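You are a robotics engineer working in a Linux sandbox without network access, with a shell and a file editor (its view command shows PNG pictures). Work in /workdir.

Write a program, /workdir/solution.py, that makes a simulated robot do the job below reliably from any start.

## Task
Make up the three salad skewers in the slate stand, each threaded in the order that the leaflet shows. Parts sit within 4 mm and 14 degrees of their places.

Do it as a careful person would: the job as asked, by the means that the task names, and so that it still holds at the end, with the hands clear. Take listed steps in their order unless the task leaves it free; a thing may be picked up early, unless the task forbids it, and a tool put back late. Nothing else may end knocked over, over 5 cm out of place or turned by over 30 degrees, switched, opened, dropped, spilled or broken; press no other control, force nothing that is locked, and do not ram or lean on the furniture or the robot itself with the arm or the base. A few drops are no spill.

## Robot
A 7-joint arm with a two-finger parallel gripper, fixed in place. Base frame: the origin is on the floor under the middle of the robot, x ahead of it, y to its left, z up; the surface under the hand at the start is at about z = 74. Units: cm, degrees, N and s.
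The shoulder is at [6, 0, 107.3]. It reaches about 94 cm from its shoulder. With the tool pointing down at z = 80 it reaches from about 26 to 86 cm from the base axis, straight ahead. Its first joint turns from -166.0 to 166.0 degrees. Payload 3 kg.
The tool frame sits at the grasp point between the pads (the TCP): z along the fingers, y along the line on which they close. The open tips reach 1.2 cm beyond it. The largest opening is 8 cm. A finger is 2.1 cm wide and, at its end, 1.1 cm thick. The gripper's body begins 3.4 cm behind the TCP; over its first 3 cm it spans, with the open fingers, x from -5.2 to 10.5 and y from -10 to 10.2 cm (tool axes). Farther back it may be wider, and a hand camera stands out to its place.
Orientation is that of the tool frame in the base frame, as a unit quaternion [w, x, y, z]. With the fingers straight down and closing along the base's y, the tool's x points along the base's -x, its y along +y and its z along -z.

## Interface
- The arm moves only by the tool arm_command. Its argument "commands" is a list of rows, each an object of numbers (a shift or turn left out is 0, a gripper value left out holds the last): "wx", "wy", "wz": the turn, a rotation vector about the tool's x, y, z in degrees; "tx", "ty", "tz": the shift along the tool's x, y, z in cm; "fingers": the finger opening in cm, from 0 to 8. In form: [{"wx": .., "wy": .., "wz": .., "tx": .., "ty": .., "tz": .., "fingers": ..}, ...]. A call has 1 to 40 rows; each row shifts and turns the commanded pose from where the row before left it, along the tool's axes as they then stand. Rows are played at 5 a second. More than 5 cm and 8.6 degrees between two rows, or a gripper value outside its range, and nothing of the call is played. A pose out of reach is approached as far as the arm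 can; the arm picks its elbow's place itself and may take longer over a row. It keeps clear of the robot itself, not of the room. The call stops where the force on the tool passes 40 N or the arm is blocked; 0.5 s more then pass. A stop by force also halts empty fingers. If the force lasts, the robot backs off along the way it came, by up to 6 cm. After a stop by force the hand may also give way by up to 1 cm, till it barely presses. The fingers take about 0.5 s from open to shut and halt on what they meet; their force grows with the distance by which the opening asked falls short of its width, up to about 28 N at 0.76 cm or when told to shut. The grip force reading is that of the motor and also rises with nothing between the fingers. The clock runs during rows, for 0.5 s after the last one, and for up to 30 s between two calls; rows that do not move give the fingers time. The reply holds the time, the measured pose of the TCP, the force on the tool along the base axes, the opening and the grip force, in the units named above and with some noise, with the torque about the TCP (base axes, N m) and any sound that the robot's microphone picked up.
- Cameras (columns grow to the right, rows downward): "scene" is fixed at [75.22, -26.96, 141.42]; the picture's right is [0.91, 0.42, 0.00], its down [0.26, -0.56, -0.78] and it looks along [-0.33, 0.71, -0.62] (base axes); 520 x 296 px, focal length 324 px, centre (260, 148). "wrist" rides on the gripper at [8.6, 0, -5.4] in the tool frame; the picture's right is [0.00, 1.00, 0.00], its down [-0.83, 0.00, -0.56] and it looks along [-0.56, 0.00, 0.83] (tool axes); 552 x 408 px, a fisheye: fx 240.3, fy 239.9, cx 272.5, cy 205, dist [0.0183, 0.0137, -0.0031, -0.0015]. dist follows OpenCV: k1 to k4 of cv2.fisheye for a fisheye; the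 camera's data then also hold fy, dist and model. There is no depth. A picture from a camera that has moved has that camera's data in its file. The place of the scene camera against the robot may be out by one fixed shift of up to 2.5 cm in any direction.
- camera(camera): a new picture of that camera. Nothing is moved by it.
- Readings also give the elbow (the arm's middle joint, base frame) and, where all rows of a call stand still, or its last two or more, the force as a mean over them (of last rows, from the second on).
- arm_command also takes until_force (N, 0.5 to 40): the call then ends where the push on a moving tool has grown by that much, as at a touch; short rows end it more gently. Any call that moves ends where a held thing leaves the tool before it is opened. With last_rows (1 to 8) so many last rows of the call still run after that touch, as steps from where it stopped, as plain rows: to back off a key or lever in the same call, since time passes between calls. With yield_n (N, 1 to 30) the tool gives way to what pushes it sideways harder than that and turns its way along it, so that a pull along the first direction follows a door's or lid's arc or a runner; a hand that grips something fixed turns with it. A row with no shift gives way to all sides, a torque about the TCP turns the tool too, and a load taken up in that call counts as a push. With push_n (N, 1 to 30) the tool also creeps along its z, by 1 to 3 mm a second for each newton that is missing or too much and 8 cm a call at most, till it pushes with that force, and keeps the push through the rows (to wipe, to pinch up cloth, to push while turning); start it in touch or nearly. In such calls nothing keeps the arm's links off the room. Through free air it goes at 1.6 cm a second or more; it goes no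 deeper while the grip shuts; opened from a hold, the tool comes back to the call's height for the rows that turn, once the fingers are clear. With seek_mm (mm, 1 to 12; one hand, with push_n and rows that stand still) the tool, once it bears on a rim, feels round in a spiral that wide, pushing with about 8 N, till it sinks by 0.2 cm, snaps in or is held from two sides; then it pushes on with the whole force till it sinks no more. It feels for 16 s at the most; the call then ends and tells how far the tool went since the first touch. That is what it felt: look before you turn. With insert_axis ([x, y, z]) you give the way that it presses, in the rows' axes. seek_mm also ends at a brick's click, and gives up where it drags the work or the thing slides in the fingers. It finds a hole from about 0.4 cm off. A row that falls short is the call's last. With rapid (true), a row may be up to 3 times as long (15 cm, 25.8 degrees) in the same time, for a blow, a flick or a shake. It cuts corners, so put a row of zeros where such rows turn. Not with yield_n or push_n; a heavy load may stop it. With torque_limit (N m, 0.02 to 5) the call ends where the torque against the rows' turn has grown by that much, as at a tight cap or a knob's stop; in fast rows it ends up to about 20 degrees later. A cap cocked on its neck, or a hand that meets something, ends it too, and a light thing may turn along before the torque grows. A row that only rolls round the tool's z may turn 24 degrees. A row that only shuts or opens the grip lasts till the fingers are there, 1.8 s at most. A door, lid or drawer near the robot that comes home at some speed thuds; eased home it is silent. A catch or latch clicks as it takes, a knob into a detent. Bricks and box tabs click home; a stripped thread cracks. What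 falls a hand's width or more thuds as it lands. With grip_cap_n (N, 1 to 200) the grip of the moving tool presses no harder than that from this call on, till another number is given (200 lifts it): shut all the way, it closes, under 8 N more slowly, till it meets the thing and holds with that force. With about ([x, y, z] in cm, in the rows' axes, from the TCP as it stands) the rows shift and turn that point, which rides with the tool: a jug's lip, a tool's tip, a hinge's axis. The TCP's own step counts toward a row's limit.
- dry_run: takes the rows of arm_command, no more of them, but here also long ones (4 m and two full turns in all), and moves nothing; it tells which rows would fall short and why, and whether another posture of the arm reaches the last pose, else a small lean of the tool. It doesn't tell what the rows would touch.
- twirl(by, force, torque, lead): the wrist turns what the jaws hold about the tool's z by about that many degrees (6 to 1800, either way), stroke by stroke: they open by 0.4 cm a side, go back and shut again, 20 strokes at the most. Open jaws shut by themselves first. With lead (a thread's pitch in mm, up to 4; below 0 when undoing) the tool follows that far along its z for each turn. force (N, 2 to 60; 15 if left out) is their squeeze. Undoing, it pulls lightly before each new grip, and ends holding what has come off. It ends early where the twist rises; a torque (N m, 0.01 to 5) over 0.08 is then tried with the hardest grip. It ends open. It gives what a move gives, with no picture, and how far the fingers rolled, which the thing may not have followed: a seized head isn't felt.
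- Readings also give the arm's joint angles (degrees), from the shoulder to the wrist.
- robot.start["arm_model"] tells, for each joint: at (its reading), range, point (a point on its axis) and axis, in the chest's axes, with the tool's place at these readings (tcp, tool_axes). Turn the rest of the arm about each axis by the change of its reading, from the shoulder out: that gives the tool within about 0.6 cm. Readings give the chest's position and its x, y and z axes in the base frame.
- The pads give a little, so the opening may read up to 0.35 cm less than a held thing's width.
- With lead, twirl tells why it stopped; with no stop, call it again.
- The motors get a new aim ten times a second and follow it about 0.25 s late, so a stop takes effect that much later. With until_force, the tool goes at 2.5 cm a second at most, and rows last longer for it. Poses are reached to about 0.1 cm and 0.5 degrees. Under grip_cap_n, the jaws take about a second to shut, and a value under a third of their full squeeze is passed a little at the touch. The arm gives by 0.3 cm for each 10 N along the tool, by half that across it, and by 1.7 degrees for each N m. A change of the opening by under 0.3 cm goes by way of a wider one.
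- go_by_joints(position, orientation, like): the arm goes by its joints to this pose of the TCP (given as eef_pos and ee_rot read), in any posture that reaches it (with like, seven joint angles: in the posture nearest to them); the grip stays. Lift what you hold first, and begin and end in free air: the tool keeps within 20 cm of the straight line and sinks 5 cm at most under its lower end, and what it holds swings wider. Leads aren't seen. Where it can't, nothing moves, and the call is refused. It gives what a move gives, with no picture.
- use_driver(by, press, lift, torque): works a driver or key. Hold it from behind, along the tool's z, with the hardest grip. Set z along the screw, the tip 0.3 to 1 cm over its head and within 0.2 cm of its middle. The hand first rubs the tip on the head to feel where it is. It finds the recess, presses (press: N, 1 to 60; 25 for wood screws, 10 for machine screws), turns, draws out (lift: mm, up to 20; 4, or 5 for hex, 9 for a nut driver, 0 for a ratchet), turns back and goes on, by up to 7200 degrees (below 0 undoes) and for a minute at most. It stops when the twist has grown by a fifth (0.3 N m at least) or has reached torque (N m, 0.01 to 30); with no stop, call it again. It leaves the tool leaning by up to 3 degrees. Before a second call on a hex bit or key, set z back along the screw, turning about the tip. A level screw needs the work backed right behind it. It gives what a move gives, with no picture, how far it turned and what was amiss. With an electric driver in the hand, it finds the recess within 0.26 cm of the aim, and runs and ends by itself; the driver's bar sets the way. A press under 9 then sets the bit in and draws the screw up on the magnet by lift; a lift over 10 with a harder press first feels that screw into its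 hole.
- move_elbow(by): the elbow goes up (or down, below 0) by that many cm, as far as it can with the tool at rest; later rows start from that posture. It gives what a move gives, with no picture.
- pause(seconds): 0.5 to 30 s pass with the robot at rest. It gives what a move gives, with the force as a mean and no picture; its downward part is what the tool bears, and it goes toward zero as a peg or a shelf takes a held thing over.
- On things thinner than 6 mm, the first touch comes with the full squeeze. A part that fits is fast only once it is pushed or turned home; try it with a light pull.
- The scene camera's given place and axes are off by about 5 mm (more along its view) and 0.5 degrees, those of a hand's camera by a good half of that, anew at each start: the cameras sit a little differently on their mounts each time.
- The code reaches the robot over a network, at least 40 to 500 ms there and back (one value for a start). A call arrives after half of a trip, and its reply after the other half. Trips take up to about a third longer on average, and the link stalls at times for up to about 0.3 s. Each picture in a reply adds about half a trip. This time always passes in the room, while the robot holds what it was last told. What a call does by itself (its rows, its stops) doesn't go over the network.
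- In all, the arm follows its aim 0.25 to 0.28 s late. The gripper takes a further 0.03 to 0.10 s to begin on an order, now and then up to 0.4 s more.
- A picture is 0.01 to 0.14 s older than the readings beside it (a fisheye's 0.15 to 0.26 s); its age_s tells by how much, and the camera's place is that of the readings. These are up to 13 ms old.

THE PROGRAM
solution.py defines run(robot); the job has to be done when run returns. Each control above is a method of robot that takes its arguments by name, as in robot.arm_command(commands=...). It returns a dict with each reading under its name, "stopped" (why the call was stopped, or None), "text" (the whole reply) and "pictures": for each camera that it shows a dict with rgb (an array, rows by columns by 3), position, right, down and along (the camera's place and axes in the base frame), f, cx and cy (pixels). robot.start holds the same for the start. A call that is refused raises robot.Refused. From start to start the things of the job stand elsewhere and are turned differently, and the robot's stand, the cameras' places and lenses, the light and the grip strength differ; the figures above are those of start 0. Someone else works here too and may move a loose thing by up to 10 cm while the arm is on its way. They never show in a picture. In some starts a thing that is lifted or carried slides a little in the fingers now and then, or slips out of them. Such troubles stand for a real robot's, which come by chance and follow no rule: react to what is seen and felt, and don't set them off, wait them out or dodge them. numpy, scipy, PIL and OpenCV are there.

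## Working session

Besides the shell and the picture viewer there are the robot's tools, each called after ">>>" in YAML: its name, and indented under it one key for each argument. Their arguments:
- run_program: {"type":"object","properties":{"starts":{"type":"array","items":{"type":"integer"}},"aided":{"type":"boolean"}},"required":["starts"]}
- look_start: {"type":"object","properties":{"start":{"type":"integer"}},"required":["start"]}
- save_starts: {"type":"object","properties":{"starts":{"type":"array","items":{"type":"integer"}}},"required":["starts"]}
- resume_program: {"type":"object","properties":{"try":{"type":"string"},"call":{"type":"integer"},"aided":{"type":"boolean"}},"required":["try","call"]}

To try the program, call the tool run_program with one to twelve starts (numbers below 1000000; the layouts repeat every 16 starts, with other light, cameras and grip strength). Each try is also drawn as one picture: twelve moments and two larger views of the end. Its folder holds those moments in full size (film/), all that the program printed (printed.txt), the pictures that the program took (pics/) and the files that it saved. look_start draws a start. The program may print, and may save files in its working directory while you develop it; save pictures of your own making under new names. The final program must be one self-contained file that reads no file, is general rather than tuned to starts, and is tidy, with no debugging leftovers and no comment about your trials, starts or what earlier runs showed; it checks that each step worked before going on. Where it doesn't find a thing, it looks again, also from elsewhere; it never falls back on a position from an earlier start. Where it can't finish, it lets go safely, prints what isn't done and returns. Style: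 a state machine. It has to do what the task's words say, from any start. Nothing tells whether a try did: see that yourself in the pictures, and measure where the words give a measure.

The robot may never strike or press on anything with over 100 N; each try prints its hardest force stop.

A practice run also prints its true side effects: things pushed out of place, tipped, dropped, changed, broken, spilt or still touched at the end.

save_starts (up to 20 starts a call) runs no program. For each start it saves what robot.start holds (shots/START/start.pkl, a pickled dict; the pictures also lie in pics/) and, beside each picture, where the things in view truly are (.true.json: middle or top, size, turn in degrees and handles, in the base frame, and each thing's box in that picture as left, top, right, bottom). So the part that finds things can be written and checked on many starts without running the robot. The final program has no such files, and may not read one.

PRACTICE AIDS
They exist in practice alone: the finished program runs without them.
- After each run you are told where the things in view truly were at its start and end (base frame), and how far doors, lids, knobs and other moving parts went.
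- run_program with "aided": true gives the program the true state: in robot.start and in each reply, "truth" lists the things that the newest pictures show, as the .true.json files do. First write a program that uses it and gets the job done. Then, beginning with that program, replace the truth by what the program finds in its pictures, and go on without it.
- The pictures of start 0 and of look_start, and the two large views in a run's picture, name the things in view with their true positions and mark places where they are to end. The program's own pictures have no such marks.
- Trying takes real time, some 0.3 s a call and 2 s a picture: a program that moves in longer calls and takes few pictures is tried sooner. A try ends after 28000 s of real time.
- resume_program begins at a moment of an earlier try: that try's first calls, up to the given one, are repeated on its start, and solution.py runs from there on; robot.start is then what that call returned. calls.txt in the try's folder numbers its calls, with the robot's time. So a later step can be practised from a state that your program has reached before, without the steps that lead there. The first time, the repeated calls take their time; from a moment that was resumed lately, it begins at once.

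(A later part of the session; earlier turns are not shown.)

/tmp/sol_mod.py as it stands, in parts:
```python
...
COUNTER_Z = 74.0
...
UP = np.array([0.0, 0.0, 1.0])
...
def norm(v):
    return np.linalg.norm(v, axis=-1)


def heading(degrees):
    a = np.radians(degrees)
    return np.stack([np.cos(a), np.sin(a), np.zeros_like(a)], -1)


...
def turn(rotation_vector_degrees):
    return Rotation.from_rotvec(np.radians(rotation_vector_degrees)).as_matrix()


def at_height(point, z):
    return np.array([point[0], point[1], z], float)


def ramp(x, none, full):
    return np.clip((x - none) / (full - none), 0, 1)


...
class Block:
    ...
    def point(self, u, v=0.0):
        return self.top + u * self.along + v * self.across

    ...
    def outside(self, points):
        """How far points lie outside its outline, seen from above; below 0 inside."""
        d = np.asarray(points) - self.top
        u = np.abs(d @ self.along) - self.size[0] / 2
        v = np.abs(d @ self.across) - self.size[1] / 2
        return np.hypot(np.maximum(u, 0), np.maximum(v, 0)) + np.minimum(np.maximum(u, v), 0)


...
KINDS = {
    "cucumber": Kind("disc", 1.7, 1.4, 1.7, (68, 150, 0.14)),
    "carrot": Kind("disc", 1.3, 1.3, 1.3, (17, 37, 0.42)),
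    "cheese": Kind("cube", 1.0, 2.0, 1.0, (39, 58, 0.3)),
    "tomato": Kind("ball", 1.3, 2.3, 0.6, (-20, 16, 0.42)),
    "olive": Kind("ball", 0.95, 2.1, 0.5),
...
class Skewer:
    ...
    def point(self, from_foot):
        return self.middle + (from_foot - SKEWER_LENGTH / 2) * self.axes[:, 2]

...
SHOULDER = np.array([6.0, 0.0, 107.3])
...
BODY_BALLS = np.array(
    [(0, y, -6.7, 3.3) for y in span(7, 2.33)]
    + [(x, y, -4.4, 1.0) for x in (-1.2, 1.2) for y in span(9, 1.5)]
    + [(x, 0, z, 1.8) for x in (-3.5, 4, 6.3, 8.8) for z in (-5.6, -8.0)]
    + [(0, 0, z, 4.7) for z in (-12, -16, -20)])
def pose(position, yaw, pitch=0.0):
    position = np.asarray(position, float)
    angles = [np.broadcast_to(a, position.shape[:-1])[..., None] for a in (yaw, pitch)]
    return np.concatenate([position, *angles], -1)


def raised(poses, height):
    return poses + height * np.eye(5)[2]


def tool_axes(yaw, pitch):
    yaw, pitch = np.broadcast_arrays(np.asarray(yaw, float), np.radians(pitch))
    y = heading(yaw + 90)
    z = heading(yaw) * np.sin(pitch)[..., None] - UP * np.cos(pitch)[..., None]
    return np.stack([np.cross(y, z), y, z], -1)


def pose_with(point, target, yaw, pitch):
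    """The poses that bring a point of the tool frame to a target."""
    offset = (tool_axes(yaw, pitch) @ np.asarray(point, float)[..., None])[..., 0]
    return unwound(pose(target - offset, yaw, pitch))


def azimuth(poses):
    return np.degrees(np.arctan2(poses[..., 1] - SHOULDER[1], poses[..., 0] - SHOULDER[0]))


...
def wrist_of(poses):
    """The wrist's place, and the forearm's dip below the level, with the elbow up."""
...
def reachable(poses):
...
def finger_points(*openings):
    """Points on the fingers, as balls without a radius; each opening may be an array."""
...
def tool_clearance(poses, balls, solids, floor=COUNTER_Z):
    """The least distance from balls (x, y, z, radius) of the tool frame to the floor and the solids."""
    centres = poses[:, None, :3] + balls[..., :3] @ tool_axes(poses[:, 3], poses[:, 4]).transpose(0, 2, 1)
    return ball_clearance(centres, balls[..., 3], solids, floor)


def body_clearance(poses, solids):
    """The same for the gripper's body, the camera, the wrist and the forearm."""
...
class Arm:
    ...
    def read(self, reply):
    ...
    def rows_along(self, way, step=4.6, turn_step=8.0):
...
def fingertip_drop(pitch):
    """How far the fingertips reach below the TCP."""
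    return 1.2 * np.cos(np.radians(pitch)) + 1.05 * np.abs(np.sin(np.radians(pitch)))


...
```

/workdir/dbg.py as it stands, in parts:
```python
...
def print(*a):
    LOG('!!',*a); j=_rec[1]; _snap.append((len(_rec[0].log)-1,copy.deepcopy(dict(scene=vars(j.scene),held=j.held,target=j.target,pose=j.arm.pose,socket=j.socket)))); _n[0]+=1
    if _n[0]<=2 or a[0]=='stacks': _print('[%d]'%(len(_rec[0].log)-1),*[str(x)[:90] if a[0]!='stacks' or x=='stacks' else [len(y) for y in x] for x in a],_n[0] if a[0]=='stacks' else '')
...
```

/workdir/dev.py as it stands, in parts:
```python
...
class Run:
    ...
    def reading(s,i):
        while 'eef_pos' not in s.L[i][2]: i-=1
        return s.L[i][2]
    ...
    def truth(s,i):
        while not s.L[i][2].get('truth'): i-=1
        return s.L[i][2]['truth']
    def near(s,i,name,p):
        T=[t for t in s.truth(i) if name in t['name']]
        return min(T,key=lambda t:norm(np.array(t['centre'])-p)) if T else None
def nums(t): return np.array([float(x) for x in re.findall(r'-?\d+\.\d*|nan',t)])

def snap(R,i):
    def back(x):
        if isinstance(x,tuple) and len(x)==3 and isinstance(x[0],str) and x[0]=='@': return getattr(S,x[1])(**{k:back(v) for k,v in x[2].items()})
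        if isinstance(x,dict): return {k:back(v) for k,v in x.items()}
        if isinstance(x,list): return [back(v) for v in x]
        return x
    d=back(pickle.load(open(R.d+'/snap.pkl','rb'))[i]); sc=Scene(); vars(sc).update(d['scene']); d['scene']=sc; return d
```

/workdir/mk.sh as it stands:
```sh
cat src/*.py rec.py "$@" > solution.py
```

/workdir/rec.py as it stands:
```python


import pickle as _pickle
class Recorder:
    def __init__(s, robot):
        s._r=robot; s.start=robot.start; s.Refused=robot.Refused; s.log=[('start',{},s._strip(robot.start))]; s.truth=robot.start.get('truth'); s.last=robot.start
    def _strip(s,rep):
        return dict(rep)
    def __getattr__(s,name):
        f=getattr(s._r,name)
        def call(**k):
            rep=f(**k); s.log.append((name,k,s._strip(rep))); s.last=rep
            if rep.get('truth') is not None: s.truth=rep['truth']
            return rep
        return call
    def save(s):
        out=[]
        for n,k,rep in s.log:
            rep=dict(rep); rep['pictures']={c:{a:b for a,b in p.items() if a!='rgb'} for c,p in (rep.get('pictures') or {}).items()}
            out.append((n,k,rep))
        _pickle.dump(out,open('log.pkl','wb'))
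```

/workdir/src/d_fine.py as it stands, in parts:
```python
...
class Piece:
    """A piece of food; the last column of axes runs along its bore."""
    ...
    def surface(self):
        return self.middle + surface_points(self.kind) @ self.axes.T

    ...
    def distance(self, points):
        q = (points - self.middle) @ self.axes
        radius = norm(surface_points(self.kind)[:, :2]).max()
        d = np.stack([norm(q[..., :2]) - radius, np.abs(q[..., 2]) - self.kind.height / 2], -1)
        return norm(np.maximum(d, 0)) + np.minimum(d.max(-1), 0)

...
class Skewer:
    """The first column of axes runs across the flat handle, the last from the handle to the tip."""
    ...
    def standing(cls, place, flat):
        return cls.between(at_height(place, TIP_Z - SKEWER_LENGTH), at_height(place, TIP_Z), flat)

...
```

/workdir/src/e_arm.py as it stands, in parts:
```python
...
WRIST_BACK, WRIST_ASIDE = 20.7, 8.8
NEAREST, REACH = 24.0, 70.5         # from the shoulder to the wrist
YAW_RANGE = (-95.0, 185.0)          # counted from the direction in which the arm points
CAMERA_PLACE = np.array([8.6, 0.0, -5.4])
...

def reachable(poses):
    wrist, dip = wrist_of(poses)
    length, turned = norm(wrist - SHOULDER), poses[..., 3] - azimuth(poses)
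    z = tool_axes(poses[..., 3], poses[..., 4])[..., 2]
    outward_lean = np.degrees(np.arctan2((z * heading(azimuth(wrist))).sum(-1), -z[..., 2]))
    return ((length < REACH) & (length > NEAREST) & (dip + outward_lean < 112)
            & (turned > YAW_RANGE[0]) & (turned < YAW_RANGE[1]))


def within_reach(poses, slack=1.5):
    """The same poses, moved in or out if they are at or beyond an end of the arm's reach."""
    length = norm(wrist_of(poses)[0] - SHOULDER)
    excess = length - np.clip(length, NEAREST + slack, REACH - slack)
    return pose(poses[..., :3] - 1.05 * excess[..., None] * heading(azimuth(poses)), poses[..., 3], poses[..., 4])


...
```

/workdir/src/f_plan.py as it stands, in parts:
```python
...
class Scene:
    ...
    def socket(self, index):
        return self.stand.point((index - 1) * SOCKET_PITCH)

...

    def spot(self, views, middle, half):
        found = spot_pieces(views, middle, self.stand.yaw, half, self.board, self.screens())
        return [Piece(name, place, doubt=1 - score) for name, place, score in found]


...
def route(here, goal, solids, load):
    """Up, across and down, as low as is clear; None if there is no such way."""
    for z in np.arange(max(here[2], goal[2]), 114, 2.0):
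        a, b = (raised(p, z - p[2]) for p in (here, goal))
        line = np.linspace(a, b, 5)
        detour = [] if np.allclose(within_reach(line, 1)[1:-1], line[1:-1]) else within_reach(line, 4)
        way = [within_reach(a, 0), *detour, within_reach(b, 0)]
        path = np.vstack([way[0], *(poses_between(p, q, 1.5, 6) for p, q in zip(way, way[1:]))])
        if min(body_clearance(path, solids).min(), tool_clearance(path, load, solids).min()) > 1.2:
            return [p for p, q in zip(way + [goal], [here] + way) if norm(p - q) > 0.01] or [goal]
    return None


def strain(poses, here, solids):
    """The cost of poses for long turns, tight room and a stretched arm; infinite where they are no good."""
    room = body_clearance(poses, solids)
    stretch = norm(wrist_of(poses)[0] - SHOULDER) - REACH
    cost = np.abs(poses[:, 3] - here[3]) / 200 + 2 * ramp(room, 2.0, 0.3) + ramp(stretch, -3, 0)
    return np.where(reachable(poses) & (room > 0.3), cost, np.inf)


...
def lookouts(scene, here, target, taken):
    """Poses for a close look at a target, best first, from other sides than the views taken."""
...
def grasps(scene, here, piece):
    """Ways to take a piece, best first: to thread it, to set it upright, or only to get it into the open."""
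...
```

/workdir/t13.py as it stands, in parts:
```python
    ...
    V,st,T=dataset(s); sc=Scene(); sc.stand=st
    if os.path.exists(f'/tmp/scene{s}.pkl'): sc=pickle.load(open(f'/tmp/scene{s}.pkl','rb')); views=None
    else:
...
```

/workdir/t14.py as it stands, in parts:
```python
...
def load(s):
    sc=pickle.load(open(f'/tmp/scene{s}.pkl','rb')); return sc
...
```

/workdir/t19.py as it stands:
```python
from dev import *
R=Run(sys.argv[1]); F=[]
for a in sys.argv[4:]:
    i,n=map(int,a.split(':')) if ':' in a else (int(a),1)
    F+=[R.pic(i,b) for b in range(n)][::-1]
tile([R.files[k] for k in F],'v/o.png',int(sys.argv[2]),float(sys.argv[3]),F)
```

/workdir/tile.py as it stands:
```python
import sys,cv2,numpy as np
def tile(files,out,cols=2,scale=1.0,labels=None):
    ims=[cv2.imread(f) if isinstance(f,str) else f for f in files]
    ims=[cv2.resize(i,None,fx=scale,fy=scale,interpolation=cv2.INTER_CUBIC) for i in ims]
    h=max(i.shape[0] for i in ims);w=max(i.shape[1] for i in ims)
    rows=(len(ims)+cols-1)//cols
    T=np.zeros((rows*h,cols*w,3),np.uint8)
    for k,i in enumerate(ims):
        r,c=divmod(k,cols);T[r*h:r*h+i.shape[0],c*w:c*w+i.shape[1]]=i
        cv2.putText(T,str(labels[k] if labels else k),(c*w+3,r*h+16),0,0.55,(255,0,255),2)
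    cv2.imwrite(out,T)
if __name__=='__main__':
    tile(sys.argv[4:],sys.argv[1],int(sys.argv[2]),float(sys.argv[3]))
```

```bash
cd /workdir && cat > t33.py <<'E'
from dev import *
for d in sorted(sum((glob.glob('runs/'+a+('_*' if '_' not in a else '')) for a in sys.argv[1:]),[])):
    R=Run(d); J=np.array([l[2]['joint angles'] for l in R.L if 'joint angles' in l[2]]); E=np.array([l[2]['elbow'] for l in R.L if 'elbow' in l[2]])
    print(d[5:],'min',J.min(0).round(),'max',J.max(0).round(),'elbow z',E[:,2].min(),'J3 at checks',[round(R.reading(i)['joint angles'][2]) for i,l in R.lines if l.startswith('check ')])
E
python3 t33.py 015 | sed 's/\.  */ /g'; python3 - <<'E'
import sys; sys.path.insert(0,'/workdir')
from dev import *
for d in sorted(glob.glob('/workdir/runs/015_*')+glob.glob('/workdir/runs/009_*')+glob.glob('/workdir/runs/010_*'),key=lambda d:int(d.split('start')[1])%16):
    L=pickle.load(open(d+'/log.pkl','rb')); T={}
    for n,k,rep in L[:47]:
        for t in rep.get('truth') or []: T[(t['name'],tuple(np.round(t['centre'])))]=t
    r=[norm(np.array(t['centre'][:2])-[6,0]) for t in T.values() if any(w in t['name'] for w in ('chunk','cube','tomato','olive'))]
    s=[t for t in T.values() if 'slate' in t['name']][0]
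    print(d[14:],int(d.split('start')[1])%16,s['centre'],s['yaw'],'r %.1f %.1f'%(min(r),max(r)),'n',len(r),'tilted',sum(20<t['tilt']<160 for t in T.values() if 'leaflet' not in t['name']))
E
```

```text
015_start17 min [ -17 -26 2 47 -53 12 -156.] max [ 81 80 48 148 15 87 118.] elbow z 106.59 J3 at checks [20, 26, 29, 34, 36, 38, 36, 36, 38, 35, 37, 39, 37, 39, 45]
015_start19 min [  20 -4 -22 49 -48 17 -159.] max [ 84 68 43 137 25 84 115.] elbow z 112.97 J3 at checks [19, 23, 20, 16, 19, 8, 16, 10, 2]
015_start20 min [ -31 -18 -27 56 -112 -33 -140.] max [ 97 69 74 166 165 81 118.] elbow z 111.38 J3 at checks [22, 17, 4, 12, 14, 26, 13, 15, 30, 33, 38, 45, 44, 46]
015_start22 min [  12 -18 -28 60 -80 2 -140.] max [ 95 58 54 166 30 76 118.] elbow z 117.28 J3 at checks [20, 26, 35, 37, 38, 15, 21, 20, 38, 20, 2, 13, 19, 27, 8]
015_start23 min [ -11 -42 -148 58 -92 -2 -168.] max [149 57 30 171 59 73 115.] elbow z 118.17 J3 at checks [8, -16, -61, -48, -68, -93, -40, -48, -95, -45, -30, 8, -36, -15, -26]
015_start24 min [ -35 -22 -40 48 -81 1 -161.] max [ 82 76 64 159 26 76 115.] elbow z 107.69 J3 at checks [29, 34, 13, 38, 42, 47, 47, 50, 53, 49, 51, 28, 33, 36, 6]
015_start25 min [ -42 -25 -51 51 -127 -1 -167.] max [ 81 78 59 154 20 102 112.] elbow z 107.27 J3 at checks [34, 36, 40, 35, 34, 37, 39, 40, 43, 44, 46, 48, 44, 50, 50]
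015_start26 min [ -25 -14 -59 59 -52 -5 -172.] max [103 65 43 144 47 83 107.] elbow z 113.85 J3 at checks [11, -1, -10, 0, 0, -14, -15, -22, -15, -12, -26, -35, 19, 12, 0]
015_start27 min [ -19 -1 -20 54 -79 19 -161.] max [ 79 77 41 134 21 91 106.] elbow z 107.31 J3 at checks [14, 6, 4, 11, 12, 15, 22, 23, 25, 12, 7, 12, 20, 25, 27]
015_start28 min [ -53 -43 -26 61 -82 5 -110.] max [ 91 65 109 160 53 76 112.] elbow z 113.3 J3 at checks [24, 25, 33, 30, 36, 42, 28, 36, 38, 43, 44, 46, 40, 38, 98]
015_start29 min [  39 -19 -16 65 -31 41 -132.] max [ 80 54 36 138 24 77 110.] elbow z 120.03 J3 at checks []
015_start31 min [ -39 -34 -31 60 -72 1 -164.] max [ 86 62 112 170 48 90 119.] elbow z 115.15 J3 at checks [50, 13, 40, 29, 35, 48, 38, 17, 32, 51, 98, 54, 62, 68, 58]Traceback (most recent call last):
  File "<stdin>", line 8, in <module>
IndexError: list index out of range
```

```bash
cd /workdir && cat > e9.py <<'E'


np.set_printoptions(precision=1,suppress=True,linewidth=200)
def run(robot):
    a=Arm(robot)
    def show(t,r): a.read(r); print(t,a.pose,np.round(r['joint angles']),r['elbow'],r['clock'],r['stopped'],r['text'][:0])
    show('start',robot.start)
    for k in range(2):
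        try: r=robot.move_elbow(by=20); show('elbow',r); print(r['text'][:200].replace('\n',' | '))
        except robot.Refused as e: print('refused',e)
    r=robot.arm_command(commands=a.rows_along([raised(a.pose,104-a.pose[2])])); show('up',r)
    p=pose(at_height(SHOULDER+45*heading(azimuth(a.pose)),105),azimuth(a.pose))
    x,y,z,w=Rotation.from_matrix(tool_axes(p[3],p[4])).as_quat()
    try:
        r=robot.go_by_joints(position=list(map(float,p[:3])),orientation=[float(v) for v in (w,x,y,z)],like=[float(azimuth(p)),-10,0,130,0,60,0]); show('joints',r); print(r['text'][:200].replace('\n',' | '))
    except robot.Refused as e: print('refused',e)
E
sh mk.sh e9.py
```

```text
(no output)
```

>>> resume_program:
  try: "runs/015_start23"
  call: 284

```text
start 23: the program ran to its end; ended at 487 s after 4 calls; force stops 0; side effects: none; picture: runs/016_start23/film.png
truly, at the start (base frame, cm): steel skewer middle [44.9, 59.2, 82.5], turned 16.0 degrees; steel skewer middle [49.2, 60.5, 82.5], turned 16.0 degrees; steel skewer middle [53.5, 61.7, 82.5], turned 16.0 degrees; cucumber chunk middle [61.7, 8.9, 75.9], turned 167.0 degrees; cheese cube middle [54.8, 32.3, 75.0], turned 61.0 degrees; cherry tomato middle [34.8, 26.7, 75.1], turned -65.0 degrees; carrot chunk middle [43.2, -17.2, 75.8], turned 130.0 degrees; black olive middle [57.8, -11.4, 76.2], turned 32.0 degrees; carrot chunk middle [36.2, -16.5, 75.8], turned 51.0 degrees; cherry tomato middle [38.8, -6.9, 76.3], turned 18.0 degrees; cucumber chunk middle [67.2, -12.8, 74.7], turned 78.0 degrees; black olive middle [46.1, -10.9, 76.2], turned -100.0 degrees; cheese cube middle [34.2, 22.1, 75.0], turned -164.0 degrees; cheese cube middle [50.0, -7.1, 76.2], turned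 115.0 degrees; black olive middle [53.5, -14.2, 76.2], turned -73.0 degrees; carrot chunk middle [57.9, 16.6, 74.6], turned -113.0 degrees
truly, at the end (base frame, cm): steel skewer middle [45.0, 43.0, 82.5], turned -90.0 degrees; steel skewer middle [45.0, 35.0, 82.5], turned 87.0 degrees; steel skewer middle [45.2, 18.4, 77.0], turned 89.0 degrees; cucumber chunk middle [61.7, 8.9, 75.9], turned 167.0 degrees; cheese cube middle [54.8, 32.3, 75.0], turned 61.0 degrees; cherry tomato middle [34.8, 26.7, 75.1], turned -65.0 degrees; carrot chunk middle [43.2, -17.2, 75.8], turned 130.0 degrees; black olive middle [57.8, -11.4, 76.2], turned 32.0 degrees; carrot chunk middle [36.2, -16.5, 75.8], turned 51.0 degrees; cherry tomato middle [38.8, -6.9, 76.3], turned 18.0 degrees; cucumber chunk middle [67.2, -12.8, 74.7], turned 78.0 degrees; black olive middle [46.1, -10.9, 76.2], turned -100.0 degrees; cheese cube middle [34.2, 22.1, 75.0], turned -164.0 degrees; cheese cube middle [50.0, -7.1, 76.2], turned 115.0 degrees; black olive middle [53.5, -14.2, 76.2], turned -73.0 degrees; carrot chunk middle [57.9, 16.6, 74.6], turned -113.0 degrees
start [ 38.7  -6.9  86.1 150.2  -5.4] [  46.  -19.  -70.  167.  -54.   23. -124.] [5.88, -11.16, 138.17] 477.6 None 
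elbow [ 38.7  -6.9  86.1 150.2  -5.4] [  16.  -11.  -34.  170.  -27.   15. -142.] [7.88, -4.23, 139.5] 479.4 None 
clock: 479.4 | eef_pos: [38.74, -6.94, 86.13] | ee_rot: [0.01, 0.965, -0.257, 0.046] | wrist_force: [0.7, -0.6, 0.5] | torque: [-0.01, 0.01, -0.01] | finger_gap: 0.01 | grip_force: 13.9 | joint angles: [15.6, -10.6
elbow [ 38.8  -6.9  86.1 150.2  -5.4] [  16.  -11.  -34.  170.  -27.   15. -142.] [7.88, -4.23, 139.5] 480.5 None 
clock: 480.5 | eef_pos: [38.75, -6.94, 86.13] | ee_rot: [0.01, 0.965, -0.257, 0.046] | wrist_force: [0.2, 0.0, -0.6] | torque: [-0.01, 0.01, -0.01] | finger_gap: 0.01 | grip_force: 14.4 | joint angles: [15.6, -10.6
up [ 38.8  -6.9 104.1 150.2  -5.3] [  12.  -43.  -23.  161.  -22.   57. -145.] [-9.02, -6.52, 135.46] 482.4 None 
joints [ 50.1  -9.3 104.9 -11.8  -0.2] [-16. -15.   4. 139.   1.  57.  -1.] [5.91, 0.75, 139.75] 486.7 None 
clock: 486.7 | eef_pos: [50.08, -9.3, 104.94] | ee_rot: [-0.002, 0.103, 0.995, 0.0] | wrist_force: [0.1, 0.6, -0.9] | torque: [0.01, 0.04, 0.01] | finger_gap: 0.01 | grip_force: 14.5 | joint angles: [-15.5, -15.2,
```

>>> resume_program:
  try: "runs/015_start20"
  call: 619

```text
start 20: the program ran to its end; ended at 1193 s after 4 calls; force stops 0; side effects: none; picture: runs/017_start20/film.png
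truly, at the start (base frame, cm): steel skewer middle [-2.0, 71.3, 82.5], turned 77.0 degrees; steel skewer middle [-1.0, 75.7, 82.5], turned 77.0 degrees; steel skewer middle [0.1, 80.1, 82.5], turned 77.0 degrees; cucumber chunk middle [26.5, 54.9, 74.7], turned 20.0 degrees; cheese cube middle [24.3, 61.2, 75.0], turned -30.0 degrees; cherry tomato middle [23.9, 28.4, 75.2], turned 140.0 degrees; carrot chunk middle [45.5, 20.9, 75.8], turned 37.0 degrees; black olive middle [28.7, 60.1, 75.0], turned -140.0 degrees; carrot chunk middle [67.8, 46.2, 74.6], turned -83.0 degrees; cherry tomato middle [65.5, 28.7, 75.1], turned -127.0 degrees; cucumber chunk middle [36.1, 61.4, 74.7], turned -57.0 degrees; black olive middle [34.2, 50.4, 76.2], turned 152.0 degrees; cheese cube middle [48.7, 52.5, 75.0], turned 86.0 degrees; cheese cube middle [32.5, 20.9, 75.0], turned 2.0 degrees; black olive middle [36.3, 30.8, 76.2], turned -105.0 degrees; carrot chunk middle [33.8, 34.1, 75.8], turned 144.0 degrees
truly, at the end (base frame, cm): steel skewer middle [8.5, 62.2, 82.5], turned 135.0 degrees; steel skewer middle [14.1, 56.6, 82.5], turned -45.0 degrees; steel skewer middle [19.8, 50.9, 82.5], turned 132.0 degrees; cucumber chunk middle [26.5, 54.9, 74.7], turned 20.0 degrees; cheese cube middle [24.3, 61.2, 75.0], turned -30.0 degrees; cherry tomato middle [23.9, 28.4, 75.2], turned 140.0 degrees; carrot chunk middle [45.5, 20.9, 75.8], turned 37.0 degrees; black olive middle [28.7, 60.1, 75.0], turned -140.0 degrees; carrot chunk middle [67.8, 46.2, 74.6], turned -83.0 degrees; cherry tomato middle [65.5, 28.7, 75.1], turned -127.0 degrees; cucumber chunk middle [36.1, 61.4, 74.7], turned -57.0 degrees; black olive middle [34.2, 50.4, 76.2], turned 152.0 degrees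; cheese cube middle [48.7, 52.5, 75.0], turned 86.0 degrees; cheese cube middle [32.5, 20.9, 75.0], turned 2.0 degrees; black olive middle [36.3, 30.8, 76.2], turned -105.0 degrees; carrot chunk middle [33.8, 34.1, 75.8], turned 144.0 degrees
start [ 22.9  30.1  83.9 -30.2  20.2] [ 92.  24. -14. 133. 154. -32. -49.] [7.5, 20.2, 132.99] 1184.3 None 
elbow [ 22.9  30.1  83.9 -30.2  20.2] [ 92.  24. -14. 133. 154. -32. -49.] [7.5, 20.2, 132.99] 1185.6 None 
clock: 1185.6 | eef_pos: [22.88, 30.06, 83.86] | ee_rot: [0.17, 0.257, 0.951, -0.042] | wrist_force: [0.7, -0.4, 0.0] | torque: [0.01, 0.01, -0.01] | finger_gap: 0.02 | grip_force: 8.2 | joint angles: [91.6, 23.7, 
elbow [ 22.9  30.1  83.9 -30.2  20.2] [ 92.  24. -14. 133. 154. -32. -49.] [7.5, 20.2, 132.99] 1186.8 None 
clock: 1186.8 | eef_pos: [22.88, 30.06, 83.86] | ee_rot: [0.17, 0.257, 0.951, -0.042] | wrist_force: [0.5, -0.2, -0.2] | torque: [0.0, -0.01, -0.02] | finger_gap: 0.02 | grip_force: 7.6 | joint angles: [91.6, 23.7,
up [ 23.1  29.7  85.7 -29.7  20. ] [102.  22. -28. 134. 162. -33. -59.] [5.6, 19.04, 134.16] 1188.2 None 
joints [ 28.5  39.  105.   60.1   0.1] [ 55. -15.   4. 139.   2.  56.  -1.] [5.1, -0.07, 139.76] 1193.1 None 
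clock: 1193.1 | eef_pos: [28.46, 39.0, 105.0] | ee_rot: [0.0, -0.501, 0.866, 0.002] | wrist_force: [0.0, 0.2, 0.0] | torque: [0.02, -0.02, 0.0] | finger_gap: 0.02 | grip_force: 8.7 | joint angles: [55.3, -15.4, 4.5
```

```bash
cd /workdir && cat > t34.py <<'E'
from dev import *
D=[]
for d in sorted(sum((glob.glob('runs/'+a+('_*' if '_' not in a else '')) for a in sys.argv[1:]),[])):
    R=Run(d); E=[]
    for i,l in R.lines:
        if l.startswith('piece'):
            name=l.split()[1]; x=nums(l); t=R.near(i,name,x[:3]); n=int(l.split()[-2])
            if not t or norm(np.array(t['centre'])-x[:3])>1: print('no truth',d,i,l); continue
            tt=min(t['tilt'],180-t['tilt'])
            if abs(tt-x[3])>8: print('tilt',d,i,l,t)
            c=np.array(t['centre']); 
            if tt<1: c[2]=(74 if c[2]<75.5 else 75.2)+KINDS[name].height/2
            D.append(dict(d=d,i=i,name=name,est=x[:3],true=c,tilt=tt,n=n)); E.append(x[:3]-c)
    if E: print(d[5:],np.mean(E,0),np.std(E,0),'stand z %.2f'%R.stand.top[2],R.mount)
pickle.dump(D,open('/tmp/pieces.pkl','wb'))
for nm in KINDS:
    e=np.array([x['est']-x['true'] for x in D if x['name']==nm and x['tilt']<1]); print(nm,len(e),e.mean(0),e.std(0),np.abs(e).max(0))
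print([(x['name'],x['tilt'],x['true'][2],(x['est']-x['true']).round(2)) for x in D if x['tilt']>=1])
E
python3 t34.py 015 | sed 's/np.float64//g;s/array//g'
```

```text
no truth runs/015_start17 358 piece cucumber [55.28 31.11 75.78] 0.00 2 2.00
no truth runs/015_start17 600 piece tomato [30.96 46.93 76.24] 0.00 2 2.00
015_start17 [-0.07 -0.09 -0.14] [0.03 0.04 0.04] stand z 77.31 [-0.2  -0.2   0.23 -0.58  0.2   0.09]
no truth runs/015_start19 145 piece cucumber [55.13 56.5  75.8 ] 0.00 2 2.00
no truth runs/015_start19 258 piece tomato [42.4  66.53 75.01] 0.00 2 2.00
015_start19 [ 0.12  0.14 -0.14] [0.03 0.08 0.03] stand z 77.40 [ 0.13  0.22 -0.22 -0.06  0.18  0.13]
no truth runs/015_start20 271 piece tomato [55.53 46.85 75.03] 0.00 2 2.00
015_start20 [ 0.04 -0.03 -0.1 ] [0.04 0.03 0.03] stand z 77.39 [-0.11 -0.15  0.44 -0.26  0.08  0.12]
no truth runs/015_start22 147 piece cucumber [56.5  26.78 74.64] 0.00 2 2.00
no truth runs/015_start22 254 piece tomato [27.57 57.69 75.04] 0.00 2 2.00
015_start22 [ 0.07  0.07 -0.07] [0.02 0.03 0.03] stand z 77.41 [ 0.07  0.08 -0.6  -0.2  -0.1   0.02]
015_start23 [-0.1  -0.03 -0.09] [0.02 0.03 0.03] stand z 77.34 [ 0.1   0.06 -0.29 -0.12  0.1  -0.03]
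no truth runs/015_start24 239 piece tomato [63.72 32.46 76.23] 0.00 2 2.00
015_start24 [-0.08 -0.03 -0.16] [0.03 0.03 0.03] stand z 77.36 [-0.31 -0.05  0.14 -0.45  0.18  0.13]
no truth runs/015_start25 284 piece tomato [77.91 38.05 75.12] 0.00 2 2.00
no truth runs/015_start25 363 piece cucumber [67.34 22.19 75.81] 0.00 2 2.00
015_start25 [ 0.1   0.04 -0.08] [0.03 0.03 0.02] stand z 77.33 [-0.46  0.04  0.45 -0.33  0.22 -0.07]
015_start26 [-0.01  0.08 -0.06] [0.04 0.02 0.03] stand z 77.38 [ 0.11  0.13  0.04 -0.14  0.15  0.06]
no truth runs/015_start27 326 piece tomato [51.42 39.45 76.23] 0.00 2 2.00
no truth runs/015_start27 476 piece cucumber [49.75 28.28 75.8 ] 0.00 2 2.00
015_start27 [ 0.06 -0.06 -0.15] [0.05 0.03 0.03] stand z 77.37 [-0.01 -0.06  0.02  0.    0.03  0.21]
015_start28 [-0.05 -0.04 -0.06] [0.02 0.03 0.04] stand z 77.35 [-0.01 -0.18  0.07 -0.04 -0.07  0.21]
no truth runs/015_start31 500 piece cucumber [46.94  9.94 74.63] 0.00 2 2.00
no truth runs/015_start31 579 piece tomato [59.08 38.04 75.08] 0.00 2 2.00
015_start31 [ 0.07  0.1  -0.07] [0.04 0.02 0.03] stand z 77.37 [ 0.25 -0.09  0.27 -0.26 -0.16 -0.06]
cucumber 26 [-0.    0.01 -0.1 ] [0.08 0.06 0.05] [0.14 0.11 0.23]
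carrot 42 [ 0.05  0.05 -0.13] [0.08 0.1  0.04] [0.16 0.21 0.21]
cheese 38 [-0.01 -0.01 -0.12] [0.07 0.07 0.04] [0.13 0.15 0.21]
tomato 25 [-0.01 -0.01 -0.08] [0.08 0.07 0.04] [0.14 0.14 0.16]
olive 31 [ 0.   -0.   -0.07] [0.08 0.07 0.04] [0.14 0.14 0.16]
[('tomato', 90, (75.2), ([-0.01, -0.04, -0.06])), ('cucumber', 38, (75.6), ([-0.12, -0.03, -0.14])), ('olive', 90, (74.9), ([-0.07, -0.01, -0.14])), ('tomato', 42, (75.3), ([-0.11,  0.02, -0.1 ])), ('cheese', 90, (75.0), ([ 0.15,  0.04, -0.07])), ('cheese', 90, (75.0), ([ 0.13,  0.03, -0.07])), ('cheese', 90, (76.2), ([ 0.15, -0.02, -0.04])), ('olive', 90, (74.9), ([-0.06,  0.08, -0.04])), ('olive', 90, (76.1), ([ 0.  ,  0.1 , -0.07])), ('tomato', 67, (75.2), ([ 0.1 , -0.08, -0.1 ])), ('cheese', 90, (75.0), ([ 0.09,  0.09, -0.05])), ('tomato', 67, (75.2), ([ 0.1 ,  0.09, -0.03]))]
```

```bash
cd /workdir && cat > t35.py <<'E'
from dev import *
R=Run('015_start19'); d=snap(R,173); sc=d['scene']; piece=min(sc.loose,key=lambda q:norm(q.middle-d['target'].middle)); piece.middle[2]=74.65
print(sc.leaflet, [ (t['name'],t['centre'],t['size'],t['yaw'],t['tilt']) for t in R.truth(40)+R.L[0][2]['truth'] if 'leaf' in t['name']][:1])
solids=sc.solids(without=piece)
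for yaw,pitch in [(45,20),(45,25),(45,30),(30,30),(60,30),(225,-20),(225,-25),(225,-30),(225,-35),(225,-40),(210,-30),(210,-40),(195,-40)]:
    p=pose_with([0,0,0],piece.middle,np.array([yaw]),np.array([pitch])); p[:,2]=74.15+fingertip_drop(pitch)
    w,dip=wrist_of(p); 
    print(yaw,pitch,p[0],'L %.1f dip %.0f'%(norm(w-SHOULDER)[0],dip[0]),reachable(p),'fing',tool_clearance(p,finger_points(2.6,3.8),solids),'body',body_clearance(p,solids),'leaf only',tool_clearance(p,BODY_BALLS,[sc.leaflet],0))
E
python3 t35.py; python3 t19.py 015_start19 2 1.0 172:2
```

```text
Solid(middle=array([56.96, 90.11, 81.49]), axes=array([[ 0.69,  0.62,  0.36],
       [-0.72,  0.6 ,  0.35],
       [ 0.  , -0.5 ,  0.87]]), half=array([21., 12., 15.])) []
45 20 [66.25 62.6  75.64 45.   20.  ] L 73.1 dip 24 [False] fing [0.15] body [-2.47] leaf only [-2.47]
45 25 [66.25 62.6  75.68 45.   25.  ] L 72.1 dip 25 [False] fing [0.15] body [-2.13] leaf only [-2.13]
45 30 [66.25 62.6  75.71 45.   30.  ] L 71.2 dip 34 [False] fing [0.15] body [-1.82] leaf only [-1.82]
30 30 [66.25 62.6  75.71 30.   30.  ] L 71.5 dip 33 [False] fing [0.15] body [-3.85] leaf only [-3.85]
60 30 [66.25 62.6  75.71 60.   30.  ] L 71.4 dip 33 [False] fing [0.15] body [-0.54] leaf only [-0.54]
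225 -20 [ 66.25  62.6   75.64 225.   -20.  ] L 73.1 dip 24 [False] fing [0.15] body [-2.47] leaf only [-2.47]
225 -25 [ 66.25  62.6   75.68 225.   -25.  ] L 72.1 dip 25 [False] fing [0.15] body [-2.13] leaf only [-2.13]
225 -30 [ 66.25  62.6   75.71 225.   -30.  ] L 71.2 dip 34 [False] fing [0.15] body [-1.82] leaf only [-1.82]
225 -35 [ 66.25  62.6   75.74 225.   -35.  ] L 70.6 dip 39 [False] fing [0.15] body [-1.56] leaf only [-1.56]
225 -40 [ 66.25  62.6   75.74 225.   -40.  ] L 70.2 dip 42 [ True] fing [0.15] body [-1.31] leaf only [-1.31]
210 -30 [ 66.25  62.6   75.71 210.   -30.  ] L 71.5 dip 33 [False] fing [0.15] body [-3.85] leaf only [-3.85]
210 -40 [ 66.25  62.6   75.74 210.   -40.  ] L 70.4 dip 40 [ True] fing [0.15] body [-3.34] leaf only [-3.34]
195 -40 [ 66.25  62.6   75.74 195.   -40.  ] L 71.1 dip 36 [False] fing [-0.] body [-4.77] leaf only [-4.77]
```

View /workdir/v/o.png

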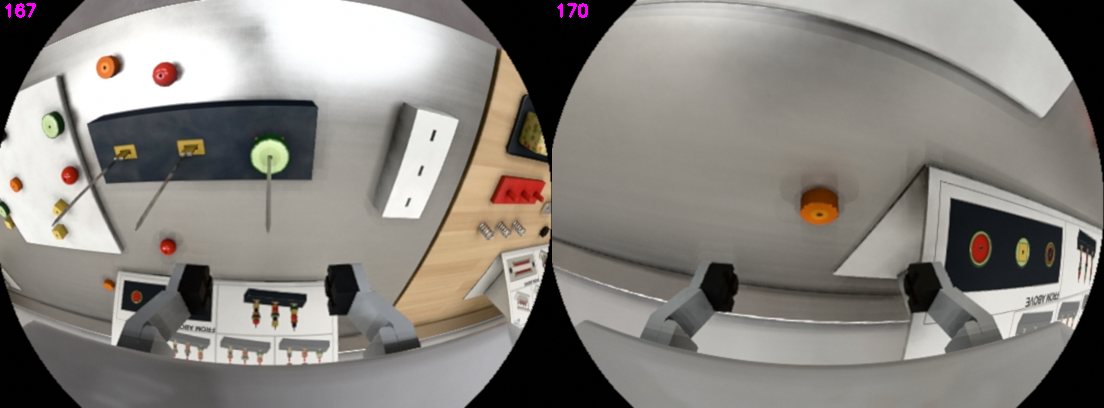

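```bash
cd /workdir && ls shots; python3 - <<'E'
import sys; sys.path.insert(0,'/workdir')
from dev import *
for s in (3,4,7):
  for d in sorted(glob.glob(f'/workdir/runs/0*_start{s}')+glob.glob(f'/workdir/runs/015_start{s+16}')):
    if not os.path.exists(d+'/log.pkl'): continue
    L=pickle.load(open(d+'/log.pkl','rb')); T=L[0][2].get('truth')
    if T: print(d[14:],L[0][2]['eef_pos'],[(t['name'][:6],t['centre']) for t in T if 'carrot' in t['name']])
E
```

```text
0
1
10
11
12
13
14
15
2
3
4
5
6
7
8
9
009_start3 [42.29, 23.6, 104.54] [('carrot', [66.1, 62.4, 74.6]), ('carrot', [53.4, 37.0, 75.8]), ('carrot', [24.9, 46.4, 74.6])]
012_start3 [42.29, 23.6, 104.54] [('carrot', [66.1, 62.4, 74.6]), ('carrot', [53.4, 37.0, 75.8]), ('carrot', [24.9, 46.4, 74.6])]
014_start3 [42.29, 23.6, 104.54] [('carrot', [66.1, 62.4, 74.6]), ('carrot', [53.4, 37.0, 75.8]), ('carrot', [24.9, 46.4, 74.6])]
015_start19 [41.84, 37.16, 104.45] [('carrot', [66.1, 62.4, 74.6]), ('carrot', [53.4, 37.0, 75.8]), ('carrot', [24.9, 46.4, 74.6])]
010_start4 [10.21, 40.73, 101.63] [('carrot', [45.5, 20.9, 75.8]), ('carrot', [67.8, 46.2, 74.6]), ('carrot', [33.8, 34.1, 75.8])]
014_start4 [10.21, 40.73, 101.63] [('carrot', [45.5, 20.9, 75.8]), ('carrot', [67.8, 46.2, 74.6]), ('carrot', [33.8, 34.1, 75.8])]
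015_start20 [22.08, 40.35, 105.45] [('carrot', [45.5, 20.9, 75.8]), ('carrot', [67.8, 46.2, 74.6]), ('carrot', [33.8, 34.1, 75.8])]
010_start7 [38.22, 40.92, 105.46] [('carrot', [43.2, -17.2, 75.8]), ('carrot', [36.2, -16.5, 75.8]), ('carrot', [57.9, 16.6, 74.6])]
014_start7 [38.22, 40.92, 105.46] [('carrot', [43.2, -17.2, 75.8]), ('carrot', [36.2, -16.5, 75.8]), ('carrot', [57.9, 16.6, 74.6])]
015_start23 [46.65, 3.05, 104.02] [('carrot', [43.2, -17.2, 75.8]), ('carrot', [36.2, -16.5, 75.8]), ('carrot', [57.9, 16.6, 74.6])]
```

>>> save_starts:
  starts: [35,51,67,83,36,52]

```text
shots/35: start.pkl, pics/000_scene.true.json, pics/000_wrist.true.json
shots/51: start.pkl, pics/000_scene.true.json, pics/000_wrist.true.json
shots/67: start.pkl, pics/000_scene.true.json, pics/000_wrist.true.json
shots/83: start.pkl, pics/000_scene.true.json, pics/000_wrist.true.json
shots/36: start.pkl, pics/000_scene.true.json, pics/000_wrist.true.json
shots/52: start.pkl, pics/000_scene.true.json, pics/000_wrist.true.json
```

```bash
cd /workdir && ls /tmp/scene*.pkl | wc -l; cat t13.py | head -30; cat > t36.py <<'E'
from dev import *
I=np.full((700,1100,3),255,np.uint8); k=7
for s in range(16):
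    f=f'/tmp/scene{s}.pkl'
    if not os.path.exists(f): print('missing',s); continue
    sc=pickle.load(open(f,'rb')); st=sc.stand
    uv=lambda p:(int(330+k*((p-st.top)@st.along)),int(330-k*((p-st.top)@st.across)))
    for b,c in ((st,(0,0,0)),(sc.board,(200,200,200)),(sc.holder,(200,200,200))):
        cv2.polylines(I,[np.array([uv(b.point(a*b.size[0]/2,e*b.size[1]/2)) for a,e in ((1,1),(1,-1),(-1,-1),(-1,1))])],True,c)
    L=sc.leaflet; cv2.line(I,*[uv(L.middle+L.axes@(L.half*[a,-1,-1])) for a in (-1,1)],(255,150,0))
    cv2.putText(I,str(s),uv(SHOULDER),0,.4,(255,0,0))
    for p in sc.loose:
        if p.doubt<.4: cv2.circle(I,uv(p.middle),3,(0,0,255) if norm((p.middle-SHOULDER)[:2])>79 else (0,160,0),-1)
    r=[norm((p.middle-SHOULDER)[:2]) for p in sc.loose if p.doubt<.4]; print(s,st.top[:2],round(st.yaw),len(r),np.sort(r)[[0,1,-2,-1]])
cv2.imwrite('v/o.png',I)
E
python3 t36.py
```

```text
16
from dev import *
import time
for s in map(int,sys.argv[1:]) if len(sys.argv)>1 else range(16):
    V,st,T=dataset(s); sc=Scene(); sc.stand=st
    if os.path.exists(f'/tmp/scene{s}.pkl'): sc=pickle.load(open(f'/tmp/scene{s}.pkl','rb')); views=None
    else:
      views=[V[i] for i in (8,7,6,9,10,11,12,13,14)]
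    if views: sc.holder=find_block(views[:4], st.point(-23, 5), st.yaw + 90, (14, 14, 90), HOLDER_SIZE)
    if views: sc.leaflet=find_leaflet(views[1:2] + views[3:6], st.point(9, 29), st.yaw)
    if views: sc.board=find_block(views[2:], st.point(33, 4), st.yaw, (13, 13, 30), BOARD_SIZE)
    K=np.array([t['centre'] for t in T if 'skewer' in t['name']])
    if views: sc.loose=sc.spot(views,st.point(15,13),(50,29))
    sc.planted=[Skewer.standing(sc.socket(k),st.along) for k in range(3)]
    print(s,'holder',(sc.holder.top-K.mean(0))[:2],len(sc.loose),'r',norm((K-SHOULDER)[:,:2]))
    here=pose([40,40,95],45,0); out=[]; t0=time.time()
    for p in sc.loose:
        m=[t for t in T if p.name in t['name'] and norm(np.array(t['centre'])-p.middle)<1.3]
        if not m and p.doubt>0.4: continue
        if m:
            t=m[0]; p.middle=np.array(t['centre']); p.axes=turn(t['yaw']*UP)@turn([t['tilt'],0,0])
        else: p.middle[2]+=p.kind.height/2-1
        sc.make_room(p); G=grasps(sc,here,p); L=lookouts(sc,here,p.middle,[])
        if not G: out.append(f'NONE {p.name} {p.middle} {p.tilt}'); continue
        g=G[0]
        if not np.isnan(g.put_pitch) or abs(g.pose[4]+5)>6 or len(L)<3:
            c=(p.middle-g.pose[:3])@tool_axes(*g.pose[3:])
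            R=''
            if not np.isnan(g.put_pitch):
                h=replace(p,middle=c,axes=tool_axes(*g.pose[3:]).T@p.axes); R=resting_poses(sc,g.pose,h,g.put_pitch)[:1]
            out.append(f'{p.name} t{p.tilt:.0f} {g.pose} c{c[[0,2]]} put{g.put_pitch:.0f} {R} L{len(L)}')
0 [31.93 52.94] -45 15 [43.77 44.18 81.67 81.75]
1 [21.34 63.6 ] -45 15 [44.65 44.87 77.43 80.26]
2 [24.71 53.14] -45 15 [38.   39.8  75.28 77.82]
3 [24.69 59.95] -45 15 [42.94 43.07 75.64 86.64]
4 [14.26 56.56] -45 15 [33.57 33.75 68.5  77.16]
5 [21.15 56.52] -45 15 [38.9  40.45 76.71 80.68]
6 [14.09 56.57] -45 15 [32.91 41.42 66.7  72.3 ]
7 [45.08 35.  ] -90 15 [25.98 33.52 62.52 63.86]
8 [28.33 49.48] -45 15 [38.44 42.57 74.76 80.08]
9 [31.73 52.93] -45 15 [44.75 48.66 81.29 81.68]
10 [28.33 56.51] -45 15 [47.87 48.36 74.86 75.64]
11 [31.8  59.99] -45 15 [52.3  55.84 76.79 84.64]
12 [28.21 49.59] -45 15 [37.63 42.15 74.25 75.41]
13 [24.72 53.12] -45 15 [43.6  46.52 77.27 77.87]
14 [54.89 35.01] -90 15 [36.   38.7  72.79 73.48]
15 [14.23 49.6 ] -45 14 [29.12 30.33 65.51 72.49]
```

View /workdir/v/o.png

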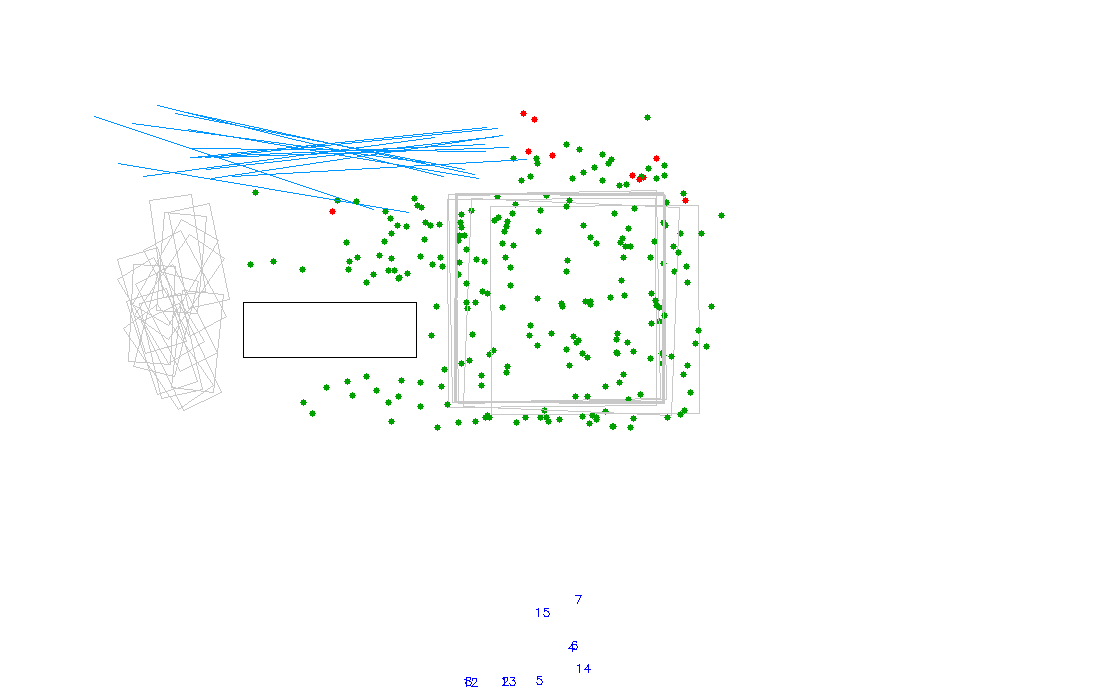

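```bash
cd /workdir && cp -r src src_015 && python3 - <<'E'
import re
def sub(f,a,b):
    s=open(f).read(); assert s.count(a)==1,(f,a,s.count(a)); open(f,'w').write(s.replace(a,b))
e='src/e_arm.py'; p='src/f_plan.py'; d='src/d_fine.py'
sub(e,"NEAREST, REACH = 24.0, 70.5         # from the shoulder to the wrist\n","NEAREST, REACH, FULL_STRETCH = 24.0, 70.5, 72.0     # from the shoulder to the wrist\n")
sub(e,'''def reachable(poses):
    wrist, dip = wrist_of(poses)
    length, turned = norm(wrist - SHOULDER), poses[..., 3] - azimuth(poses)
    z = tool_axes(poses[..., 3], poses[..., 4])[..., 2]
    outward_lean = np.degrees(np.arctan2((z * heading(azimuth(wrist))).sum(-1), -z[..., 2]))
    return ((length < REACH) & (length > NEAREST) & (dip + outward_lean < 112)
            & (turned > YAW_RANGE[0]) & (turned < YAW_RANGE[1]))
''','''def stretch(poses):
    return norm(wrist_of(poses)[0] - SHOULDER)


def wrist_bend(poses):
    """The angle by which the hand points further down than the forearm; the wrist can flip over near 0."""
    wrist, dip = wrist_of(poses)
    z = tool_axes(poses[..., 3], poses[..., 4])[..., 2]
    return np.degrees(np.arctan2(-z[..., 2], (z * heading(azimuth(wrist))).sum(-1))) - dip


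def reachable(poses):
    length, turned = stretch(poses), poses[..., 3] - azimuth(poses)
    return ((length > NEAREST) & (length < FULL_STRETCH) & (wrist_bend(poses) > 3)
            & (turned > YAW_RANGE[0]) & (turned < YAW_RANGE[1]))
''')
sub(e,"    length = norm(wrist_of(poses)[0] - SHOULDER)\n    excess","    length = stretch(poses)\n    excess")
sub(p,'''        a, b = (raised(p, z - p[2]) for p in (here, goal))
        line = np.linspace(a, b, 5)
        detour = [] if np.allclose(within_reach(line, 1)[1:-1], line[1:-1]) else within_reach(line, 4)
        way = [within_reach(a, 0), *detour, within_reach(b, 0)]
''','''        a, b = (within_reach(raised(p, z - p[2]), 0) for p in (here, goal))
        line = np.linspace(a, b, 9)
        direct = np.allclose(within_reach(line, 0), line, atol=0.2) and wrist_bend(line).min() > 2
        way = [a, b] if direct else [a, *within_reach(pose(line[::2, :3], line[::2, 3]), 4), b]
''')
sub(p,'''    room = body_clearance(poses, solids)
    stretch = norm(wrist_of(poses)[0] - SHOULDER) - REACH
    cost = np.abs(poses[:, 3] - here[3]) / 200 + 2 * ramp(room, 2.0, 0.3) + ramp(stretch, -3, 0)
''','''    room, length = body_clearance(poses, solids), stretch(poses)
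    cost = (np.abs(poses[:, 3] - here[3]) / 200 + 2 * ramp(room, 2.0, 0.3) + ramp(wrist_bend(poses), 15, 3)
            + ramp(length, REACH - 3, REACH) + 8 * ramp(length, REACH, FULL_STRETCH))
''')
sub(p,'''    def spot(self, views''','''    def rested(self, piece):
        """Where a measured piece is if it doesn't reach into the counter or the board."""
        points = piece.surface()
        floor = np.where(self.board.outside(points) < -0.3, self.board.top[2], COUNTER_Z)
        return piece.middle + np.clip((floor - points[:, 2]).max(), 0, 0.3) * UP

    def spot(self, views''')
E
cat > t37.py <<'E'
# synthetic layouts: every real place in every real scene
from dev import *
import collections,time
rng=np.random.default_rng(int(sys.argv[1])); SC=[pickle.load(open(f'/tmp/scene{s}.pkl','rb')) for s in range(16)]
UV=[((p.middle-sc.stand.top)@sc.stand.along,(p.middle-sc.stand.top)@sc.stand.across) for sc in SC for p in sc.loose if p.doubt<.4]
here=pose([40,40,95],45,0); C=collections.Counter(); bad=[]; t0=time.time()
while sum(C.values())<int(sys.argv[2]):
    s=rng.integers(16); sc=copy.deepcopy(SC[s]); sc.planted=[Skewer.standing(sc.socket(k),sc.stand.along) for k in range(3)]; sc.spare=[]; sc.loose=[]
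    u,v=UV[rng.integers(len(UV))]+rng.normal(0,1.5,2); name=rng.choice(list(KINDS)); k=KINDS[name]; tilt=90*(rng.random()<float(sys.argv[3]))
    p=Piece(name,at_height(sc.stand.point(u,v),0),turn(rng.uniform(0,360)*UP)@turn([tilt,0,0])); o=sc.board.outside(p.surface())
    if o.min()<0.1 and sc.board.outside(p.middle)>-0.3: continue
    p.middle[2]=(sc.board.top[2] if sc.board.outside(p.middle)<0 else 74)-p.surface()[:,2].min()
    r=norm((p.middle-SHOULDER)[:2])
    if not 26<r<87 or sc.leaflet.distance(p.surface()).min()<1 or sc.stand.outside(p.surface()).min()<1 or sc.holder.outside(p.surface()).min()<1: continue
    sc.loose=[p]; G=grasps(sc,here,p); V=[]
    for n in range(4 if tilt else 2):
        L=lookouts(sc,here,p.middle,V)
        if len(L): V.append(type('V',(),dict(origin=L[0][:3]+tool_axes(*L[0][3:])@CAMERA_PLACE)))
    kind='none' if not G else 'direct' if np.isnan(G[0].put_pitch) else 'put'
    if len(V)<2: kind='nolook'
    elif G and not route(L[0] if len(L) else here,raised(G[0].pose,4),sc.solids(),finger_points(8,G[0].opening)): kind='noroute'
    C[kind]+=1
    if kind not in('direct','put'): print(kind,s,name,tilt,'uv %.1f %.1f r %.1f leaf %.1f board %.1f stand %.1f'%(u,v,r,sc.leaflet.distance(p.middle),sc.board.outside(p.middle),sc.stand.outside(p.middle))); bad.append(sc)
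print(C,time.time()-t0); pickle.dump(bad,open(f'/tmp/bad{sys.argv[1]}.pkl','wb'))
E
export OMP_NUM_THREADS=1; (python3 t37.py 1 700 0 > /tmp/o1 &) ; sleep 2; python3 t37.py 2 300 1 > /tmp/o2; wait; sleep 100; cat /tmp/o1 /tmp/o2
```

```text
none 11 cheese 90 uv 26.7 21.4 r 82.2 leaf 14.6 board 2.0 stand 22.6
none 9 carrot 90 uv 37.1 -11.8 r 47.4 leaf 43.3 board 1.6 stand 25.9
none 11 carrot 90 uv 34.2 25.7 r 86.9 leaf 21.3 board 6.2 stand 30.8
Counter({'put': 297, 'none': 3}) 343.3193578720093
```

```bash
sleep 240; cat /tmp/o1; pgrep -f t37 | wc -l
```

```text
1
```

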